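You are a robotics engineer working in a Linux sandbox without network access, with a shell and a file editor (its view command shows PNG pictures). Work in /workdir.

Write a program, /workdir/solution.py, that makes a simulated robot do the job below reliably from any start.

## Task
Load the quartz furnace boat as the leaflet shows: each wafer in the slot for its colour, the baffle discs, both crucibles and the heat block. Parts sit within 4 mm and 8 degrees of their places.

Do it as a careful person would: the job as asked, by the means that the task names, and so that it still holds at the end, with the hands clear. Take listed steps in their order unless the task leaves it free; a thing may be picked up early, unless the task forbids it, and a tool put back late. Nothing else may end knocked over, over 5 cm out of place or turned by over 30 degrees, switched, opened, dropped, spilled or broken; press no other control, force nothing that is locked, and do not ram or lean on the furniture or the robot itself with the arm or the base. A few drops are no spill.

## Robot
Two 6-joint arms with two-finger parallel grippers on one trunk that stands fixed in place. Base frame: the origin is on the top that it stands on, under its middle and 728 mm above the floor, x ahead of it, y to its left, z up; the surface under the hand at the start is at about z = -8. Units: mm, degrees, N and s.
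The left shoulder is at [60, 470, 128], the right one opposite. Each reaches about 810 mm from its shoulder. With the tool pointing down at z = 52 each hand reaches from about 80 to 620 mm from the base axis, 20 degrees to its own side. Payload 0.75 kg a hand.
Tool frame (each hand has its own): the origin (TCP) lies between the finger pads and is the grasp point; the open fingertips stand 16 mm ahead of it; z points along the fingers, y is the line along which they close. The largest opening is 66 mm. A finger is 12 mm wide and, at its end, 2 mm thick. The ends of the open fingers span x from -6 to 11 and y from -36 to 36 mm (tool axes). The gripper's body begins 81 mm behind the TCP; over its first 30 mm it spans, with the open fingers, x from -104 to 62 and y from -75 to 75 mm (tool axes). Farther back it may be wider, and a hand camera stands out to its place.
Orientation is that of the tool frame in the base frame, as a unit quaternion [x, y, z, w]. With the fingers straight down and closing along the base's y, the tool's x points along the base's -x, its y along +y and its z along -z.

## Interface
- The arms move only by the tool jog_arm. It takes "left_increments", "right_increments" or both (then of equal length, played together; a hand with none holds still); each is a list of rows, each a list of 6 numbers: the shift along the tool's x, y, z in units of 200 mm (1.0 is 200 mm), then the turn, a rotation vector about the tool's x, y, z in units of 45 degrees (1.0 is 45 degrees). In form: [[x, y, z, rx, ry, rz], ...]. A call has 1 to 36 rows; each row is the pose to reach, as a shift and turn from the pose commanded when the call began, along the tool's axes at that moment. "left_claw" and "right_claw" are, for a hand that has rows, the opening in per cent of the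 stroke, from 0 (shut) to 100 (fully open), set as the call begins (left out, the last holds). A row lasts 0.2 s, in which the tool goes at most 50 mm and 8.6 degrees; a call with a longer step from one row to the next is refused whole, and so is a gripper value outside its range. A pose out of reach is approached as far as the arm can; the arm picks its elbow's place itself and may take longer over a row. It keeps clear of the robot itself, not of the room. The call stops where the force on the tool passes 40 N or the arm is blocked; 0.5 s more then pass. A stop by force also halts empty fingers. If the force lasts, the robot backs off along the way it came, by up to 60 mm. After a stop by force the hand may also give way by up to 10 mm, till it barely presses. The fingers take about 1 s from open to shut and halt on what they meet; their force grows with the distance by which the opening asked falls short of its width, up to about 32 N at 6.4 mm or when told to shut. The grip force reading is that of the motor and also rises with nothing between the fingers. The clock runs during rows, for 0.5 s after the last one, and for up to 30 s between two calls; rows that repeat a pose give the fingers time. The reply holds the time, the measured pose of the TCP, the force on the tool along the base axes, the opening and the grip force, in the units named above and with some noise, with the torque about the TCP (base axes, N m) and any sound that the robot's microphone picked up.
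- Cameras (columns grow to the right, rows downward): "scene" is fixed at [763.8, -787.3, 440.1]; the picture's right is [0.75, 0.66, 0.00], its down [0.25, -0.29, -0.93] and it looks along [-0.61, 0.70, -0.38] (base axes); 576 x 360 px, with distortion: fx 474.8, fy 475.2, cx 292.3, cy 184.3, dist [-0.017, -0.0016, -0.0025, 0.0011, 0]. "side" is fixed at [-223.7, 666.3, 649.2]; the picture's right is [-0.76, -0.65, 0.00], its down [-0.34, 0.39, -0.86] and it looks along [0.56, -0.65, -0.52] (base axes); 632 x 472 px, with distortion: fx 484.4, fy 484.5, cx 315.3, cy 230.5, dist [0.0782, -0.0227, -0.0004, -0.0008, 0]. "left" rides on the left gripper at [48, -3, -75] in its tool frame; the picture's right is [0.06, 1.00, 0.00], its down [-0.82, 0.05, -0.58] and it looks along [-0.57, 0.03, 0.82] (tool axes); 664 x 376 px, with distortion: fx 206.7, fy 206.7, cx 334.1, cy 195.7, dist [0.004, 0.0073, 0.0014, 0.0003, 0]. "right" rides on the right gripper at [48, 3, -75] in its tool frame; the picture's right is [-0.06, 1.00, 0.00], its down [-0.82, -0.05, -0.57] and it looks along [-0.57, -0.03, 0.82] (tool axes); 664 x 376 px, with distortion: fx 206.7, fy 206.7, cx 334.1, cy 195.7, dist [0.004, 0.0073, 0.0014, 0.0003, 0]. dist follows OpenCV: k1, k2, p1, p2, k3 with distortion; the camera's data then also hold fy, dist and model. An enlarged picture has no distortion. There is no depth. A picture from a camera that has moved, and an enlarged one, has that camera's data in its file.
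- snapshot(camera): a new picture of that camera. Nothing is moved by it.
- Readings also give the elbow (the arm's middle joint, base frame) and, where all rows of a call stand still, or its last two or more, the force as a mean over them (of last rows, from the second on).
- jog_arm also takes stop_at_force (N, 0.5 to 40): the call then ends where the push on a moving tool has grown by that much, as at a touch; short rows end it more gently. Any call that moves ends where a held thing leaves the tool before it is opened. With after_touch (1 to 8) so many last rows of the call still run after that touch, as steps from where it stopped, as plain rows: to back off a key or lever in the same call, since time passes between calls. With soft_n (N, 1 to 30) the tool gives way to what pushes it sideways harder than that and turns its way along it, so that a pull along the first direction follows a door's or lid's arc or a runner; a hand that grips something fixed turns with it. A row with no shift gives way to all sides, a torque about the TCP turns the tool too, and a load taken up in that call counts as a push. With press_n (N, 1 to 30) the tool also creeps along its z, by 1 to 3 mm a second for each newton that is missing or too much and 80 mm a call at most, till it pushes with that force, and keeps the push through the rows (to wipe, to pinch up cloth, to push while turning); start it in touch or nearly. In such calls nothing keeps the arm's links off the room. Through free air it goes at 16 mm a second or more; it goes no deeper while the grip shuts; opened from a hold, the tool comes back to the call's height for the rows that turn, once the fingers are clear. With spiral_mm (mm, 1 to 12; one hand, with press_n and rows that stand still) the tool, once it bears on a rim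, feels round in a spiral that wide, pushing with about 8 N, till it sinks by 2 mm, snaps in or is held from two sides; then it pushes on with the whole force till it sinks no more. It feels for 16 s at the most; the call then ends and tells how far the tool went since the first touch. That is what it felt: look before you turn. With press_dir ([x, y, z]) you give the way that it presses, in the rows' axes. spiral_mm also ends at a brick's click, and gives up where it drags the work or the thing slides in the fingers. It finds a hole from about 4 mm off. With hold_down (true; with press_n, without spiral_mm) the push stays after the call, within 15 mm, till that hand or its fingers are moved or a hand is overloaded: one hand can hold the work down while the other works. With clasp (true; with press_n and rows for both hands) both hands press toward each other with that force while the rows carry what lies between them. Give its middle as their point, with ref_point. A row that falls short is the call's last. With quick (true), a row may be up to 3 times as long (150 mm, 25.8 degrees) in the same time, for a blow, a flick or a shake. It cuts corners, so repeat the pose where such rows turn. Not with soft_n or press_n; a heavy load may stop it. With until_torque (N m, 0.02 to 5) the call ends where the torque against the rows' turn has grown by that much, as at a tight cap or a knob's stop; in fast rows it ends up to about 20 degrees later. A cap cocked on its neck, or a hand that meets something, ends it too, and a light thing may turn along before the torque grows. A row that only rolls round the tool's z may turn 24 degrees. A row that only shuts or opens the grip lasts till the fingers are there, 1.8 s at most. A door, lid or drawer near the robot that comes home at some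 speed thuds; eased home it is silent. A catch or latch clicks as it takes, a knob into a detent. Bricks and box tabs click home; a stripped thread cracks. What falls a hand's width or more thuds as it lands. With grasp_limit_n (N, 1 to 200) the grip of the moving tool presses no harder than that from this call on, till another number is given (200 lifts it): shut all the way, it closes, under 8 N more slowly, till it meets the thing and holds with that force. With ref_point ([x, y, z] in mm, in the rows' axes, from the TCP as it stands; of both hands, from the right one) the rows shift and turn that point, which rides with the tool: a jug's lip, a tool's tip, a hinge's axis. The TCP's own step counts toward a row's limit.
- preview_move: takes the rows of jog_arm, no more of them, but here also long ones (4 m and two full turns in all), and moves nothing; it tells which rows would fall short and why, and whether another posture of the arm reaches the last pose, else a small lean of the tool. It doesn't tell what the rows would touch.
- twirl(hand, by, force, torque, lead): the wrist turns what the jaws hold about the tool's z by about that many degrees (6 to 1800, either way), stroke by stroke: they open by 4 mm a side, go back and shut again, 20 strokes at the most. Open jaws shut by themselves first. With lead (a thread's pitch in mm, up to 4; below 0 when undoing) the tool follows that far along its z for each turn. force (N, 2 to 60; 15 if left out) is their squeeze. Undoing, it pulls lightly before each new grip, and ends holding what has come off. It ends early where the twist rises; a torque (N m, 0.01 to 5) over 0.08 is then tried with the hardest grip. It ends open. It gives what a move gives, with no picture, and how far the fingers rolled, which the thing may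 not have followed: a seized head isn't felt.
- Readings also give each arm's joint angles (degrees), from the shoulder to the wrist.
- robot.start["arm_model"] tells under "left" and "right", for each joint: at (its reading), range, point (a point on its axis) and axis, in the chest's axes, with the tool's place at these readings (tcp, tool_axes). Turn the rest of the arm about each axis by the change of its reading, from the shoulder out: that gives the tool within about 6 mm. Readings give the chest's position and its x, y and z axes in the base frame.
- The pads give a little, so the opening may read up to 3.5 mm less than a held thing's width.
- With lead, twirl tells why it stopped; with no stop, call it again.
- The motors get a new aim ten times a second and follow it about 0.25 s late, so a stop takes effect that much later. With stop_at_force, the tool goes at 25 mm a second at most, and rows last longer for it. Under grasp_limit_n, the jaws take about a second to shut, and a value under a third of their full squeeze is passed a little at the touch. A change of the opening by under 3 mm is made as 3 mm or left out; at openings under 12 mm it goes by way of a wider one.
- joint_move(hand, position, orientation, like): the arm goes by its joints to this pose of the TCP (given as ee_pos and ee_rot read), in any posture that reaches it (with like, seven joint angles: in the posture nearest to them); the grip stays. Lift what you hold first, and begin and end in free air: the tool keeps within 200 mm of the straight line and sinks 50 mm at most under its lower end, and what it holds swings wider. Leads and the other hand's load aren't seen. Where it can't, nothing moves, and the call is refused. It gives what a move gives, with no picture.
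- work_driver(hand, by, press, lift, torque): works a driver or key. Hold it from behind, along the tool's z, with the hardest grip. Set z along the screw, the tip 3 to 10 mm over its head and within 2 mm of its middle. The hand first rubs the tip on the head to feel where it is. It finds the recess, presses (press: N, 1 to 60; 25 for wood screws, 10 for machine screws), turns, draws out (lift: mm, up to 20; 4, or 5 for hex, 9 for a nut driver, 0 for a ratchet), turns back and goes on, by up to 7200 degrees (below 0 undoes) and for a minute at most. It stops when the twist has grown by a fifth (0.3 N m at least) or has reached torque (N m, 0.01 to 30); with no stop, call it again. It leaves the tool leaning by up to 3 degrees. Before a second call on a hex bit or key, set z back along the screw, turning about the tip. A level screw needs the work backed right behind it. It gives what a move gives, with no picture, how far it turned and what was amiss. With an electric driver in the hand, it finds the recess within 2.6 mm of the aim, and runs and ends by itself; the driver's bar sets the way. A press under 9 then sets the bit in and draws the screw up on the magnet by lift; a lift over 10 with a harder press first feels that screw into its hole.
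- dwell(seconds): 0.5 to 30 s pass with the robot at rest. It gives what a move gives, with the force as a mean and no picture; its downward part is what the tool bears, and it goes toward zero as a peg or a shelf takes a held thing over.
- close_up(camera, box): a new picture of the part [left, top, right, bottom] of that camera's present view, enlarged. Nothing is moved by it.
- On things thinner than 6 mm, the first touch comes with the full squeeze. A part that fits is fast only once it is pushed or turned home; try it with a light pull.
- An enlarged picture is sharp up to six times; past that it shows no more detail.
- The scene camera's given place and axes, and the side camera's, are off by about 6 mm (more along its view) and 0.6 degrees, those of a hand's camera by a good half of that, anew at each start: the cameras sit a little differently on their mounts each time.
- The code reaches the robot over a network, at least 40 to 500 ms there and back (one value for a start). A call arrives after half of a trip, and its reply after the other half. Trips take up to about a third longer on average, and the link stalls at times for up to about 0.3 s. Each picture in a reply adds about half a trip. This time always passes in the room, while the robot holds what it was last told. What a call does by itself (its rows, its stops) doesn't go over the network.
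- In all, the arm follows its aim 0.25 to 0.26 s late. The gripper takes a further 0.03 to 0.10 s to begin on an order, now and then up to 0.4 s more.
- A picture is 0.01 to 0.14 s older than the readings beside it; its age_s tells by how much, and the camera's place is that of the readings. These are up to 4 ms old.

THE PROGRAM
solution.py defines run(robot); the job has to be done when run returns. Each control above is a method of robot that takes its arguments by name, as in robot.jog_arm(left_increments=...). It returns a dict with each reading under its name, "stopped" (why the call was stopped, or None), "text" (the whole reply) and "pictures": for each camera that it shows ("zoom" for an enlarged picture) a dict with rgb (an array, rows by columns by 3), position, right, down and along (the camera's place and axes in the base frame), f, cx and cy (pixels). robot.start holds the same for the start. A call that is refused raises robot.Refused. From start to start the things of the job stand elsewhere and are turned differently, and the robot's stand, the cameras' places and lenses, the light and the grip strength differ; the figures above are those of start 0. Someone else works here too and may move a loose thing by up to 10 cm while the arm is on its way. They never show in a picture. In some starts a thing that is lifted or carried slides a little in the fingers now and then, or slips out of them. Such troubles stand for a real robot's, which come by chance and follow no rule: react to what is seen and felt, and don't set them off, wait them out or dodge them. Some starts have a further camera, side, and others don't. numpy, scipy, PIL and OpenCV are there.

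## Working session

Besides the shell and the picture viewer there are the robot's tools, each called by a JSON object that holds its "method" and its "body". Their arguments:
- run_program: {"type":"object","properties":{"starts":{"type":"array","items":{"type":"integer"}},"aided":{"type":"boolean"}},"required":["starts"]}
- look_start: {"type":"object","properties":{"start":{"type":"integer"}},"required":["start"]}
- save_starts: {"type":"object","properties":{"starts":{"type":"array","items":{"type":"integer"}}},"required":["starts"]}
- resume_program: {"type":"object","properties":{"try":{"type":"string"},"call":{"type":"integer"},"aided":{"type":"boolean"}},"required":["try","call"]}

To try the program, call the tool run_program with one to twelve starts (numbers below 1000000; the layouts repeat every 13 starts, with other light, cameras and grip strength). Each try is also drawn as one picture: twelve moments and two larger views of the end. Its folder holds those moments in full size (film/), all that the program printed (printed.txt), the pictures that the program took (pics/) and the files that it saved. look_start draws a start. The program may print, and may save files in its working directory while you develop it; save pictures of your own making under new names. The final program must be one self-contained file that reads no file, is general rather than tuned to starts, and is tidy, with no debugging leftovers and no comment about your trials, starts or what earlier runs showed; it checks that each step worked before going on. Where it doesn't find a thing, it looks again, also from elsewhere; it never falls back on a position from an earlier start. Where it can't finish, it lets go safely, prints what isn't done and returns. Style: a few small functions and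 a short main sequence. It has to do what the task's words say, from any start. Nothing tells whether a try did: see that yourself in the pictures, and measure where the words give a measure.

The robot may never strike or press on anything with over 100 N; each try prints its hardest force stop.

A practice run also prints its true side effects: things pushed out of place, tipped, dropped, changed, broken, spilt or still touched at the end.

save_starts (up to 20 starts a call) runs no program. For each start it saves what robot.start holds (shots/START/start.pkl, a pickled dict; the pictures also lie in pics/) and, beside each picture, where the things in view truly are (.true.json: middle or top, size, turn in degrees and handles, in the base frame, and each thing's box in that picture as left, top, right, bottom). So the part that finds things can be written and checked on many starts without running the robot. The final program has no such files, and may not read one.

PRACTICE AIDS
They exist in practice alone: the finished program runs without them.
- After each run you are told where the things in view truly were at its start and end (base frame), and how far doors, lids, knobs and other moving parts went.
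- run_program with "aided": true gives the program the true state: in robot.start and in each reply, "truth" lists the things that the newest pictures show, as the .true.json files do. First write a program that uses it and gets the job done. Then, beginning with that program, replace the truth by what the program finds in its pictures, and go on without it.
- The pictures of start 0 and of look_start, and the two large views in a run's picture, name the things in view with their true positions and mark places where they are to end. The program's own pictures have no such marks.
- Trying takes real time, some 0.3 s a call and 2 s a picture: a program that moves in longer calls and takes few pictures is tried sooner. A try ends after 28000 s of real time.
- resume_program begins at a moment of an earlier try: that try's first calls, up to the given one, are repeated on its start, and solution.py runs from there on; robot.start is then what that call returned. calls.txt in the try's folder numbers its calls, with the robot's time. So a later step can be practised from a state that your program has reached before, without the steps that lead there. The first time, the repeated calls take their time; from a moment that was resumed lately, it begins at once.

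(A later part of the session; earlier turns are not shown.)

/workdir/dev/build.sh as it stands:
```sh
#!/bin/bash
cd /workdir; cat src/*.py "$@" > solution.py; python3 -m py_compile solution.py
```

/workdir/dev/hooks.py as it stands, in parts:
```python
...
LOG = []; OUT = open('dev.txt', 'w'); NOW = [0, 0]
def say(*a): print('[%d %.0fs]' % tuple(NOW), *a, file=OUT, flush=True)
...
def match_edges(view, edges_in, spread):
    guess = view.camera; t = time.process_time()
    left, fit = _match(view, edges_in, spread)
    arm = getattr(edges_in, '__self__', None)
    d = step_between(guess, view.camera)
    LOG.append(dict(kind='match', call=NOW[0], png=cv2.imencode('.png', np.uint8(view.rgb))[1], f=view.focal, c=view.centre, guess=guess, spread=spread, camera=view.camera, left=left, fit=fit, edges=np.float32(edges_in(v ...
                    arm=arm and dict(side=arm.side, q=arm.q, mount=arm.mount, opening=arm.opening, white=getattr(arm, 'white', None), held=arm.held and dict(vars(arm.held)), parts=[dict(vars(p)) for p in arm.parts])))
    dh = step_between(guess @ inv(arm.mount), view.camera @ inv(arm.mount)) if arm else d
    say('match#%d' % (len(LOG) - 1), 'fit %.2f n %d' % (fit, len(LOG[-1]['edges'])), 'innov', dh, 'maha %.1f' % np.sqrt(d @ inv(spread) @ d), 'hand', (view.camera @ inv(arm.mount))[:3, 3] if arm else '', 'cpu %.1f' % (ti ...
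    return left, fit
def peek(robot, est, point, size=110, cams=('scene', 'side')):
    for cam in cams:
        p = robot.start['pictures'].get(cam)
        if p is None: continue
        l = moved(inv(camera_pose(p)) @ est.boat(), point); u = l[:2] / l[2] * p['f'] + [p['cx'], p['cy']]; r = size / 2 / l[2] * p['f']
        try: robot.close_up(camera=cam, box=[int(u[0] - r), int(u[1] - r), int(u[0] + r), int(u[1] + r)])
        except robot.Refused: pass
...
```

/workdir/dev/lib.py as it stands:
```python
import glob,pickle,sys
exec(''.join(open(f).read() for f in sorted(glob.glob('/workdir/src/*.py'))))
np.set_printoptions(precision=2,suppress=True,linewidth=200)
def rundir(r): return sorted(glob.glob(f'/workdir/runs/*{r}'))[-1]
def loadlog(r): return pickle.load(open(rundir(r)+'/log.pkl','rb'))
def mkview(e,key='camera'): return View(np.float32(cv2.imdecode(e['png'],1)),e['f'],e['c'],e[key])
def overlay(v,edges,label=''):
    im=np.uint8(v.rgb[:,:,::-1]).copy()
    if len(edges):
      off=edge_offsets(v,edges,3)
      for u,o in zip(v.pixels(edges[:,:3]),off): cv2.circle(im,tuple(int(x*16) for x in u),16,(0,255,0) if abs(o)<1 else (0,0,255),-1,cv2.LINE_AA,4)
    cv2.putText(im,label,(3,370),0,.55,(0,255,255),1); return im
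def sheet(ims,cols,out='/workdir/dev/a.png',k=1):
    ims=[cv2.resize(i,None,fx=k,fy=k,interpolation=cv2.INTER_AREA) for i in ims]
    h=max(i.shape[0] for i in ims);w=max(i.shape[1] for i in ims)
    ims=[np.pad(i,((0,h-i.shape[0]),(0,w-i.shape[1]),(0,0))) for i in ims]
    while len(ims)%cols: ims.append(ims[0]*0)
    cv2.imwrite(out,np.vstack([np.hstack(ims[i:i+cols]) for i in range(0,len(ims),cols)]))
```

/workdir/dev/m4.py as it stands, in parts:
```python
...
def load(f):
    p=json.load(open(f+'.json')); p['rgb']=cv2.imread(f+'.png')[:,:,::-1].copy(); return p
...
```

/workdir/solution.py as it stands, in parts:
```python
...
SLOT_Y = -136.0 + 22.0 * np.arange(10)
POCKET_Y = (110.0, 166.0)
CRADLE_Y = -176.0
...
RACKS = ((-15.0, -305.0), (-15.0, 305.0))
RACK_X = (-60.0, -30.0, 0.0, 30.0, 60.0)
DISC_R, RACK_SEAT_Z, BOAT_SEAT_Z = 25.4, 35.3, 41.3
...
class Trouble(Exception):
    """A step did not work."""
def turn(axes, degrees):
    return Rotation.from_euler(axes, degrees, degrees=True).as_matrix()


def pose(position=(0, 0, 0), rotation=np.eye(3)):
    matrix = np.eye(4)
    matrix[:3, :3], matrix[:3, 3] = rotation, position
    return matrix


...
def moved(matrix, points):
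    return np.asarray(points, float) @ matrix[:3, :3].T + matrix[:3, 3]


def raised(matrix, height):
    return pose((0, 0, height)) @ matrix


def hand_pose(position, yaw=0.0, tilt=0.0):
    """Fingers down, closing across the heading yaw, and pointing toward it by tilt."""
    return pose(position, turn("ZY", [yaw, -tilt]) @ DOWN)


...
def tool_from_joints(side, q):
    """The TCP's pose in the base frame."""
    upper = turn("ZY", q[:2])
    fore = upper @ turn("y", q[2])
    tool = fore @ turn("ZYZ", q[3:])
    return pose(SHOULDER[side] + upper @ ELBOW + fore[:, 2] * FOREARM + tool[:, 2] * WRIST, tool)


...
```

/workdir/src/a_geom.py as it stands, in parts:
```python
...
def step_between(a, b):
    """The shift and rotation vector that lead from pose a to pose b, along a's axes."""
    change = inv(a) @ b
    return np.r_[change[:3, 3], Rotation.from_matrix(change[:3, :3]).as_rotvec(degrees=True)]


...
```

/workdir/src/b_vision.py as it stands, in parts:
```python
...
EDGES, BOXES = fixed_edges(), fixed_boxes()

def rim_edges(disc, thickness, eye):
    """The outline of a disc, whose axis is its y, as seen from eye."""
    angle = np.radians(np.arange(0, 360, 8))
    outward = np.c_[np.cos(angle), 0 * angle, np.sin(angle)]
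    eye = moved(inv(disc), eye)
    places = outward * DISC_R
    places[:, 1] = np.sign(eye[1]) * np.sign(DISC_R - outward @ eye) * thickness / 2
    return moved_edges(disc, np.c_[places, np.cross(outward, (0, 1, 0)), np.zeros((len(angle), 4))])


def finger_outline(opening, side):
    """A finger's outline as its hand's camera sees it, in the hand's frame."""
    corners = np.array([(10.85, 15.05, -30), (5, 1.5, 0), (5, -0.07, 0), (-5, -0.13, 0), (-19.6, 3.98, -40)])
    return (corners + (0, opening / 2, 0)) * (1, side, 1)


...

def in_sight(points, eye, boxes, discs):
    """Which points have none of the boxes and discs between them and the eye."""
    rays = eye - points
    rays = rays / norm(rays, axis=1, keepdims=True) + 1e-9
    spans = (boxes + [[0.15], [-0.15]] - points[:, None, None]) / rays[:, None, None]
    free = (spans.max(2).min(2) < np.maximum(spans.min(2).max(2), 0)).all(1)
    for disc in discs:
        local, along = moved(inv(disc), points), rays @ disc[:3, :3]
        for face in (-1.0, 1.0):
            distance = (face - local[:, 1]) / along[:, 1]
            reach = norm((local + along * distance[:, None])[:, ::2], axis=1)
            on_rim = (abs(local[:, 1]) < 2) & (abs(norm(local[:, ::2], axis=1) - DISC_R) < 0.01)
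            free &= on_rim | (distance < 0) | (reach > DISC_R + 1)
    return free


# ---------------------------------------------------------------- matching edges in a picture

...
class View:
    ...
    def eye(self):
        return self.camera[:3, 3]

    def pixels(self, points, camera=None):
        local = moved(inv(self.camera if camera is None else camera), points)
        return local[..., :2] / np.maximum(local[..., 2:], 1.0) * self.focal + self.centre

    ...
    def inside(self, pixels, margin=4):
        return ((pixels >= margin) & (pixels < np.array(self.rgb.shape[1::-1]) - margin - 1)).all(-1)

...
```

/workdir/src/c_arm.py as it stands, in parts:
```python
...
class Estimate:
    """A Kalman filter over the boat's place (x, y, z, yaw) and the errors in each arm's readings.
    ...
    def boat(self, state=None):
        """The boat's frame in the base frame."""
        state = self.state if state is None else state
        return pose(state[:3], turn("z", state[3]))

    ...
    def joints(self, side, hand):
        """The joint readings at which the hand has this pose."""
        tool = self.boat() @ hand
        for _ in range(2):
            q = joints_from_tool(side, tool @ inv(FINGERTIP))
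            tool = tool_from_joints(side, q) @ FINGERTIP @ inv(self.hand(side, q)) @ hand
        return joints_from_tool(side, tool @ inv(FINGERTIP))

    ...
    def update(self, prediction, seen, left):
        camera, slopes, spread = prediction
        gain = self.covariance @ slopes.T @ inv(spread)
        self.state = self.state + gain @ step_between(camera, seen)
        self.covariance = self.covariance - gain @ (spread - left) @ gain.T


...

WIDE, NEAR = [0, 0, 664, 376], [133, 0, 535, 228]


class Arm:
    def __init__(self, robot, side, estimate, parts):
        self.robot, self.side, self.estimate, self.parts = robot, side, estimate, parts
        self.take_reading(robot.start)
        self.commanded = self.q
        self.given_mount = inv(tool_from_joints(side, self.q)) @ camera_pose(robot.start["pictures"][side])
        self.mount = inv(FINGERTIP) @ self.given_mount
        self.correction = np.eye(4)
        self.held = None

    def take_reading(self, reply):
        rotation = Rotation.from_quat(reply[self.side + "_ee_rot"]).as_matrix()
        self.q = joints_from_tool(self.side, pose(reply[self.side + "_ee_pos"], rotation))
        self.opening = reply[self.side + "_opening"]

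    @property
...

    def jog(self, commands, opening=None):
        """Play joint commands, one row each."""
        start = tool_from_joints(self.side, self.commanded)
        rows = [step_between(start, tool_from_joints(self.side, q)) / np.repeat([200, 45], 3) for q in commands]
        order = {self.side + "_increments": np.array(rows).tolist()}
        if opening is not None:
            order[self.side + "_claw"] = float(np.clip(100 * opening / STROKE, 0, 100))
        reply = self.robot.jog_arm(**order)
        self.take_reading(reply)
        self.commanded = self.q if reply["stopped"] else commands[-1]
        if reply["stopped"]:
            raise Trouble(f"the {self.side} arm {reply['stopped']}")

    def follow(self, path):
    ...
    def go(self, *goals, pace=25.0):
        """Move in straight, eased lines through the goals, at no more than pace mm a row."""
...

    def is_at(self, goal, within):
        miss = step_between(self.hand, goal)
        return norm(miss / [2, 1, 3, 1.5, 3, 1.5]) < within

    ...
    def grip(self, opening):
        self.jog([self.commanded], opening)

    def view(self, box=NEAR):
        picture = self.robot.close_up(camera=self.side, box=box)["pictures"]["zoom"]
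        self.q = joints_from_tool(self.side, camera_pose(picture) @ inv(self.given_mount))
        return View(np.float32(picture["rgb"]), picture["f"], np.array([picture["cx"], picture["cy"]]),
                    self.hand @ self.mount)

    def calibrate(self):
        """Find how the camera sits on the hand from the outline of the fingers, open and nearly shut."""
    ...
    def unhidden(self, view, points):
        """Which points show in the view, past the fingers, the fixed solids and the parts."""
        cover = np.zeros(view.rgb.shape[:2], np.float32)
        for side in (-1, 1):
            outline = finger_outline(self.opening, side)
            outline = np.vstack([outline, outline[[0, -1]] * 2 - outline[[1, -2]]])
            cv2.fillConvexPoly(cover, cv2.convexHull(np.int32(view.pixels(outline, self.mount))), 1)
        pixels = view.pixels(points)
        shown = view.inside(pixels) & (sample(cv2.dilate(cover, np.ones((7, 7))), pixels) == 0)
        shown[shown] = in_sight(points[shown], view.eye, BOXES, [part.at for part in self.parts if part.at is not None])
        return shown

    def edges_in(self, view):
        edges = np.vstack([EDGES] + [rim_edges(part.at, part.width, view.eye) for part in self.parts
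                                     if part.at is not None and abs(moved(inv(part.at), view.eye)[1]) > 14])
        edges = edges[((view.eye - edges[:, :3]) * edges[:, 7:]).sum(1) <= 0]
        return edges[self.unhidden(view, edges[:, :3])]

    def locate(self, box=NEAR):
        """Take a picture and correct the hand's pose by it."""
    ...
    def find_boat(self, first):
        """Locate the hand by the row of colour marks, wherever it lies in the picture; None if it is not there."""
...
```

```bash
cd /workdir && grep -n "joint_move" runs/008_start0/solution.py | cut -c1-250; mv src/c_arm.py src/d_arm.py && python3 - <<'EOF'
s=open('src/b_vision.py').read()
a=s.index('def rim_edges'); b=s.index('def finger_outline')
s=s[:a]+s[b:]
a=s.index('def in_sight'); b=s.index('# ---------------------------------------------------------------- matching')
s=s[:a]+'''def in_sight(points, eye, parts):
    """Which points have no fixed solid and none of the parts between them and the eye."""
    rays = eye - points
    rays = rays / norm(rays, axis=1, keepdims=True) + 1e-9
    spans = (BOXES + [[0.15], [-0.15]] - points[:, None, None]) / rays[:, None, None]
    free = (spans.max(2).min(2) < np.maximum(spans.min(2).max(2), 0)).all(1)
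    for part in parts:
        local, along = moved(inv(part.at), points), rays @ part.at[:3, :3]
        enter, leave = np.sort((np.array([[-0.5], [0.5]]) * part.width - local[:, 1]) / along[:, 1], axis=0)
        local, along = local[:, ::2], along[:, ::2]
        nearest = np.clip(-(local * along).sum(1) / (along * along).sum(1), np.maximum(enter, 0), leave)
        free &= (leave < 0.1) | (norm(local + along * nearest[:, None], axis=1) > part.radius - 0.05)
    return free


'''+s[b:]
open('src/b_vision.py','w').write(s)

s=open('src/d_arm.py').read()
s=s.replace('''WIDE, NEAR = [0, 0, 664, 376], [133, 0, 535, 228]
''','''WIDE, NEAR = [0, 0, 664, 376], [133, 0, 535, 228]
EASY_JOINTS = np.array([(-120, -18, 42, -140, 25, -165), (120, 62, 150, 140, 118, 165)])
MAST = np.array([(0, 0, 10, 60), (0, 0, 45, 55), (0, 0, 95, 35)] + [((110 - z) / 3, 0, z, 22) for z in range(130, 400, 20)])
CARRY_Z = 120.0


def hand_points(opening):
    """Points on the fingers, the gripper's rail, its camera, its camera's housing and the wrist."""
    fingers = [(x, side * (opening / 2 + 1.5 + 0.45 * min(up, 60)), -up) for up in range(0, 90, 6)
               for x in (-5 - 0.365 * up, 0, 5 + 0.2 * up) for side in (-1, 1)]
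    blocks = [(-25, 25, 75, -126, -96), (30, 62, 18, -110, -84), (-120, -30, 28, -160, -96), (-35, 35, 35, -215, -126)]
    return np.vstack([fingers] + [np.mgrid[x0:x1:4j, -y:y:5j, z0:z1:3j].reshape(3, -1).T for x0, x1, y, z0, z1 in blocks])


def at_carry_height(hand):
    return raised(hand, max(CARRY_Z - hand[2, 3], 0))
''')
s=s.replace('''        self.opening = reply[self.side + "_opening"]
''','''        self.opening, self.posture = reply[self.side + "_opening"], reply[self.side + "_joint angles"]
''')
s=s.replace('''    def jog(self, commands''','''    def strain(self, hand, opening, part):
        """How ill a pose suits the arm, in which it handles the part: about 100 where it cannot be taken."""
        q = self.estimate.joints(self.side, hand)
        beyond = np.maximum(EASY_JOINTS[0] - q, q - EASY_JOINTS[1]).clip(0)
        points = moved(hand, hand_points(opening))
        gaps = [norm(np.maximum(BOXES[:, 0] - points[:, None], points[:, None] - BOXES[:, 1]).clip(0), axis=2).min(1),
                (norm(moved(self.estimate.boat(), points)[:, None] - MAST[:, :3], axis=2) - MAST[:, 3]).min(1),
                points[:, 2], *(other.distance(points) for other in self.known_parts() if other is not part)]
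        crowding = (1 - np.min(gaps, 0) / (6 + 0.12 * norm(points - hand[:3, 3], axis=1))).clip(0).max()
        toward_leaflets = (points[:, 0] - 0.58 * points[:, 2] - 140).clip(0).max()
        return beyond @ (2 + 0.3 * beyond) + 100 * crowding ** 2 + 0.4 * toward_leaflets

    def known_parts(self):
        return [part for part in self.parts if part.at is not None]

    def from_base(self, hand):
        return inv(self.estimate.boat()) @ hand

    def swing(self, hand):
        """Move by the joints, which also tells exactly which pose is commanded."""
        q = self.estimate.joints(self.side, hand)
        tool = tool_from_joints(self.side, q)
        self.finish(q, self.robot.joint_move(hand=self.side, position=tool[:3, 3].tolist(), like=self.posture,
                                             orientation=Rotation.from_matrix(tool[:3, :3]).as_quat().tolist()))

    def finish(self, command, reply):
        self.take_reading(reply)
        self.commanded = self.q if reply["stopped"] else command
        if reply["stopped"]:
            raise Trouble(f"the {self.side} arm {reply['stopped']}")

    def jog(self, commands''')
s=s.replace('''        reply = self.robot.jog_arm(**order)
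        self.take_reading(reply)
        self.commanded = self.q if reply["stopped"] else commands[-1]
        if reply["stopped"]:
            raise Trouble(f"the {self.side} arm {reply['stopped']}")
''','''        self.finish(commands[-1], self.robot.jog_arm(**order))
''')
s=s.replace('''in_sight(points[shown], view.eye, BOXES, [part.at for part in self.parts if part.at is not None])''','''in_sight(points[shown], view.eye, self.known_parts())''')
a=s.index('        edges = np.vstack([EDGES] + [rim'); b=s.index('        return edges[self.unhidden')
s=s[:a]+'''        edges = EDGES[((view.eye - EDGES[:, :3]) * EDGES[:, 7:]).sum(1) <= 0]
'''+s[b:]
s=s.replace('''    def is_at(self''','''    def travel(self, goal):
        """Go up, across and down to the goal."""
        self.go(at_carry_height(self.hand), at_carry_height(goal), goal)

    def is_at(self''')
open('src/d_arm.py','w').write(s)
EOF
cat > src/c_parts.py <<'EOF'
# ---------------------------------------------------------------- the parts

@dataclass(eq=False)
class Part:
    """A part, gripped across its y. Where it is in the way it counts as a cylinder round that axis.

    The fingertips hold it by hold short of its middle, and come with the opening spare wider than it.
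    """
    name: str
    seat: np.ndarray
    at: np.ndarray = None
    colour: np.ndarray = None

    def distance(self, points):
        local = moved(inv(self.at), points)
        return np.hypot((norm(local[:, ::2], axis=1) - self.radius).clip(0), (abs(local[:, 1]) - self.width / 2).clip(0))

    def grasp(self, at, flip, tilt):
        """The hand's pose on the part, if the part has the pose at."""
        yaw = np.degrees(np.arctan2(-at[0, 1], at[1, 1]))
        return hand_pose(at[:3, 3], yaw + flip, tilt) @ pose((0, 0, -self.hold))


CIRCLE = np.array([(np.cos(angle), 0, np.sin(angle)) for angle in np.radians(np.arange(0, 360, 6))])


class Disc(Part):
    radius, width, hold, spare = DISC_R, 1.0, 11.0, 13.0


class Block(Part):
    radius, width, hold, spare = 23.5, 30.0, 4.0, 16.0
    height = 23.5
    patch = np.vstack([23.5 * CIRCLE + (0, y, 0) for y in (-15, 15)])


class Crucible(Part):
    radius, width, hold, spare = 24.6, 26.0, 1.0, 16.0
    height = 11.0
    patch = np.array([(x, y, 9.0) for x in (-19, 19) for y in (-10, 10)])


EOF
cat > src/e_job.py <<'EOF'
# ---------------------------------------------------------------- the job

PARKED = {"left": hand_pose((300, 470, 220)), "right": hand_pose((320, -450, 220))}
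TILTS = range(-40, 66, 5)


def plan(arms, part):
    """The arm, and its poses on the part where it is and in its seat, that strain least."""
    options = []
    for arm in arms:
        def rated(at, opening):
            poses = [(part.grasp(at, flip, tilt), flip, tilt) for flip in (0, 180) for tilt in TILTS]
            return [(max(arm.strain(p, opening, part) for p in (hand, at_carry_height(hand))) + 0.4 * abs(tilt), hand, flip, tilt)
                    for hand, flip, tilt in poses]
        for take, give in itertools.product(rated(part.at, part.width + part.spare), rated(part.seat, part.width + 7)):
            if take[3] == give[3] if isinstance(part, Crucible) else give[2] == 0:
                options.append((take[0] + give[0], arm, take, give))
    return min(options, key=lambda option: option[0])


def loose_parts():
    return [Crucible("oxide crucible", pose((0, POCKET_Y[0], 24), turn("z", 90))),
            Crucible("sulfur crucible", pose((0, POCKET_Y[1], 24), turn("z", 90))),
            Block("heat block", pose((0, CRADLE_Y, 40)))]


def run(robot):
    pass
EOF
cat > dev/p1.py <<'EOF'
exec(open('/workdir/dev/lib.py').read())
import time
LY=pickle.load(open('/workdir/dev/layouts.pkl','rb'))
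def world(s):
    L=LY[s]; est=Estimate(); est.state[:4]=*L['boat'][:2],-8,L['boat'][2]
    slots=[4,3,0,2,1,6,8,9,7,5]
    discs=[Disc('d%d'%i,pose((0,SLOT_Y[slots[i]],BOAT_SEAT_Z)),pose((x+d,y,RACK_SEAT_Z),turn('z',90))) for i,((x,y),d) in enumerate(itertools.product(RACKS,RACK_X))]
    loose=loose_parts()
    for p in loose: x,y,a=L[p.name.split()[0]]; p.at=pose((x,y,p.height),turn('z',a+90*isinstance(p,Block)))
    parts=[discs[i] for i in (3,1,0,9,5,8,4,6,2,7)]+loose; arms=[]
    for side in ('left','right'):
        a=Arm.__new__(Arm); a.side=side; a.estimate=est; a.parts=parts; arms.append(a)
    return est,parts,arms
if __name__=='__main__':
  for s in range(13):
    est,parts,arms=world(s); t=time.time(); out=[]
    for p in parts:
        c,a,take,give=plan(arms,p); p.at=p.seat
        if c>12 or not isinstance(p,Disc) or a.side=='left': out.append('%s %s %d/%d f%d t%d>f%d t%d'%(p.name[:3],a.side[0],take[0],give[0],*take[2:],*give[2:]))
    print(s,' | '.join(out),'%.1fs'%(time.time()-t))
EOF
python3 dev/p1.py
```

```text
56:        a.r=robot.joint_move(hand=a.side,position=[float(v) for v in T[:3,3]],orientation=[float(v) for v in Rot.from_matrix(T[:3,:3]).as_quat()]); a.cmd=T
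0 d0 r 14/0 f180 t35>f0 t0 | d9 r 16/0 f0 t40>f0 t0 | d8 r 14/0 f180 t-35>f0 t0 | d7 r 13/0 f180 t-30>f0 t0 | oxi l 2/11 f0 t-5>f0 t-5 | sul r 0/6 f0 t0>f0 t0 | hea r 3/3 f180 t-5>f0 t0 5.5s
1 d0 r 14/0 f180 t-35>f0 t0 | oxi r 0/6 f0 t0>f0 t0 | sul r 0/6 f0 t0>f0 t0 | hea r 26/3 f180 t0>f0 t0 5.4s
2 d9 l 0/24 f0 t0>f0 t50 | d5 l 0/12 f0 t0>f0 t30 | d8 l 0/6 f0 t0>f0 t15 | d6 l 0/0 f0 t0>f0 t0 | d7 l 0/0 f0 t0>f0 t0 | oxi l 19/6 f180 t0>f0 t0 | sul l 12/6 f0 t0>f0 t0 | hea r 0/3 f180 t0>f0 t0 5.3s
3 d9 r 20/0 f0 t50>f0 t0 | d5 r 14/0 f0 t35>f0 t0 | d8 r 18/0 f0 t45>f0 t0 | d6 l 0/14 f0 t0>f0 t35 | d7 l 0/8 f0 t0>f0 t20 | oxi r 0/6 f0 t0>f0 t0 | sul l 0/6 f0 t0>f0 t0 | hea r 0/3 f0 t0>f0 t0 5.3s
4 d9 r 50/0 f0 t60>f0 t0 | d5 r 18/0 f0 t45>f0 t0 | d8 l 0/12 f0 t0>f0 t30 | d6 l 0/4 f0 t0>f0 t10 | d7 l 0/0 f0 t0>f0 t0 | oxi l 10/11 f180 t-5>f0 t-5 | sul l 3/6 f180 t0>f0 t0 | hea r 7/3 f0 t0>f0 t0 5.2s
5 d9 r 20/0 f0 t50>f0 t0 | d8 r 18/0 f0 t45>f0 t0 | d6 r 14/0 f0 t35>f0 t0 | d7 l 0/12 f0 t0>f0 t30 | oxi l 0/6 f0 t0>f0 t0 | sul r 2/11 f0 t5>f0 t5 | hea r 47/3 f0 t0>f0 t0 5.4s
6 d9 r 19/0 f0 t45>f0 t0 | d8 r 17/0 f0 t40>f0 t0 | d6 r 14/0 f0 t35>f0 t0 | d7 l 0/12 f0 t0>f0 t30 | oxi r 0/6 f0 t0>f0 t0 | sul r 2/11 f0 t-5>f180 t-5 | hea r 0/3 f0 t0>f0 t0 5.2s
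7 d0 r 14/0 f0 t-35>f0 t0 | d9 r 18/0 f0 t45>f0 t0 | d8 r 16/0 f0 t40>f0 t0 | d6 r 14/0 f0 t35>f0 t0 | d7 l 0/14 f0 t0>f0 t35 | oxi r 0/6 f0 t0>f0 t0 | sul r 4/6 f0 t0>f180 t0 | hea r 2/3 f0 t-5>f0 t0 5.1s
8 d1 r 14/0 f180 t35>f0 t0 | d0 r 16/0 f180 t40>f0 t0 | d9 r 16/0 f0 t40>f0 t0 | d8 r 14/0 f0 t35>f0 t0 | d7 r 12/0 f180 t-30>f0 t0 | oxi r 0/6 f0 t0>f0 t0 | sul r 0/6 f180 t0>f0 t0 | hea r 13/3 f0 t20>f0 t0 5.2s
9 d1 r 16/0 f180 t-40>f0 t0 | d0 r 20/0 f0 t50>f0 t0 | d2 r 14/0 f0 t35>f0 t0 | oxi r 4/11 f180 t-5>f0 t-5 | sul r 0/6 f0 t0>f0 t0 | hea r 2/3 f180 t0>f0 t0 5.3s
10 oxi l 14/23 f180 t-15>f0 t-15 | sul l 0/6 f0 t0>f0 t0 | hea r 11/3 f0 t20>f0 t0 5.3s
11 d9 r 36/0 f0 t60>f0 t0 | d5 r 16/0 f180 t-40>f0 t0 | d8 l 0/16 f0 t0>f0 t40 | d6 l 0/10 f0 t0>f0 t25 | d7 l 0/4 f0 t0>f0 t10 | oxi r 0/7 f0 t0>f180 t0 | sul r 6/23 f0 t15>f0 t15 | hea r 0/3 f0 t0>f0 t0 5.3s
12 d9 r 26/0 f0 t55>f0 t0 | d5 r 14/0 f180 t-35>f0 t0 | d8 r 20/0 f0 t50>f0 t0 | d6 r 16/0 f0 t40>f0 t0 | d7 l 0/10 f0 t0>f0 t25 | oxi r 0/6 f0 t0>f0 t0 | sul r 10/37 f0 t25>f0 t25 | hea r 7/3 f0 t0>f0 t0 5.3s
```

```bash
cd /workdir && python3 - <<'EOF'
s=open('src/d_arm.py').read()
s=s.replace('''        return beyond @ (2 + 0.3 * beyond) + 100 * crowding ** 2 + 0.4 * toward_leaflets
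''','''        stooping = (70 - points[from_tips > 95, 2]).clip(0).max()
        return beyond @ (2 + 0.3 * beyond) + 100 * crowding ** 2 + 0.4 * toward_leaflets + 0.5 * stooping
''').replace('''        crowding = (1 - np.min(gaps, 0) / (6 + 0.12 * norm(points - hand[:3, 3], axis=1))).clip(0).max()
''','''        from_tips = norm(points - hand[:3, 3], axis=1)
        crowding = (1 - np.min(gaps, 0) / (6 + 0.12 * from_tips)).clip(0).max()
''')
open('src/d_arm.py','w').write(s)
s=open('src/e_job.py').read()
s=s.replace('options.append((take[0] + give[0], arm','options.append((take[0] + give[0] + abs(give[3]), arm')
open('src/e_job.py','w').write(s)
s=open('dev/hooks.py').read()
s=s.replace("held=arm.held and dict(vars(arm.held)), parts=[dict(vars(p)) for p in arm.parts])","held=arm.held and arm.held.name, parts=[(type(p).__name__, dict(vars(p))) for p in arm.parts])")
s=s.replace("def peek(",'''def keep(tag, view, arm, **k):
    LOG.append(dict(kind=tag, call=NOW[0], png=cv2.imencode('.png', np.uint8(view.rgb))[1], f=view.focal, c=view.centre, camera=view.camera, fit=0, edges=np.zeros((0, 10)), boat=arm.estimate.boat(),
        arm=dict(side=arm.side, q=arm.q, mount=arm.mount, opening=arm.opening, white=getattr(arm, 'white', None), held=arm.held and arm.held.name, parts=[(type(p).__name__, dict(vars(p))) for p in arm.parts]), **k))
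def peek(''')
open('dev/hooks.py','w').write(s)
import pickle
LY=pickle.load(open('dev/layouts.pkl','rb'))
open('dev/ly.py','w').write('LY = '+repr({s:{k:[round(float(x),1) for x in v] for k,v in L.items()} for s,L in LY.items()})+'\n')
EOF
cat >> dev/lib.py <<'EOF'
def mkarm(e):
    a=Arm.__new__(Arm); a.__dict__.update(e['arm']); a.parts=[]
    for n,d in e['arm']['parts']:
        p=object.__new__(globals()[n]); p.__dict__.update(d); a.parts.append(p)
    return a
EOF
cat > dev/t3.py <<'EOF'
def run(robot):
    est = Estimate()
    parts = [Disc('d', None, pose((x + d, y, RACK_SEAT_Z), turn('z', 90))) for x, y in RACKS for d in RACK_X]
    L, R = arms = Arm(robot, 'left', est, parts), Arm(robot, 'right', est, parts)
    L.swing(PARKED['left']); R.swing(hand_pose((290, -150, 170)))
    R.calibrate(); keep('boat', R.find_boat(True), R)
    s = min(LY, key=lambda s: norm((est.state[[0, 1, 3]] - LY[s]['boat']) * [1, 1, 3]))
    th = [t for t in robot.start['truth'] if t['name'] == 'baffle disc'][0]
    s = min(LY, key=lambda s: min(norm(moved(pose((*LY[s]['boat'][:2], 0), turn('z', LY[s]['boat'][2])), (*r, 0))[:2] - th['centre'][:2]) for r in RACKS)); say('layout', s)
    def err(a, tag, g): say(tag, step_between(g, a.hand), 'lag', a.q - a.commanded, 'q', a.q.round())
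    loose = loose_parts()
    for p in loose: x, y, a = LY[s][p.name.split()[0]]; p.at = pose((x, y, p.height), turn('z', a + 90 * isinstance(p, Block)))
    parts += loose
    for x, tilt in ((210, -12), (330, 0), (400, 20)):
        g = R.from_base(hand_pose((x, -130, 250), 0, tilt)); R.go(g); err(R, 'survey', g)
        try: v = R.locate(WIDE)
        except Trouble: v = R.view(WIDE)
        keep('survey', v, R)
        for rack in RACKS:
            u = v.pixels(np.array([*rack, 35.]))
            if v.inside(u, 30): keep('rack', R.view([int(k) for k in np.clip(np.r_[u - [100, 57], u + [100, 57]], 0, [664, 376] * 2)]), R)
    last = R; seen = False
    for p in loose:
        c, a, take, give = plan(arms, p); say(p.name, a.side, c, take[2:], give[2:])
        if a is not last:
            last.travel(last.from_base(PARKED[last.side])); last = a
            if a is L and not seen:
                L.go(hand_pose((-20, 150, 170))); L.calibrate(); keep('boat', L.find_boat(False), L); seen = True
        a.grip(p.width + p.spare)
        g = take[1] @ pose((0, 0, -80)); a.travel(g); err(a, 'hover', g); keep('hover', a.view(), a, part=p.name)
        g = take[1] @ pose((0, 0, -35)); a.go(g); err(a, 'hover', g); keep('near', a.view(), a, part=p.name)
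        g = raised(give[1], 30); a.travel(g); err(a, 'seat', g); keep('seat', a.locate(), a, part=p.name)
EOF
dev/build.sh dev/ly.py dev/t3.py dev/hooks.py
```

```text
(no output)
```

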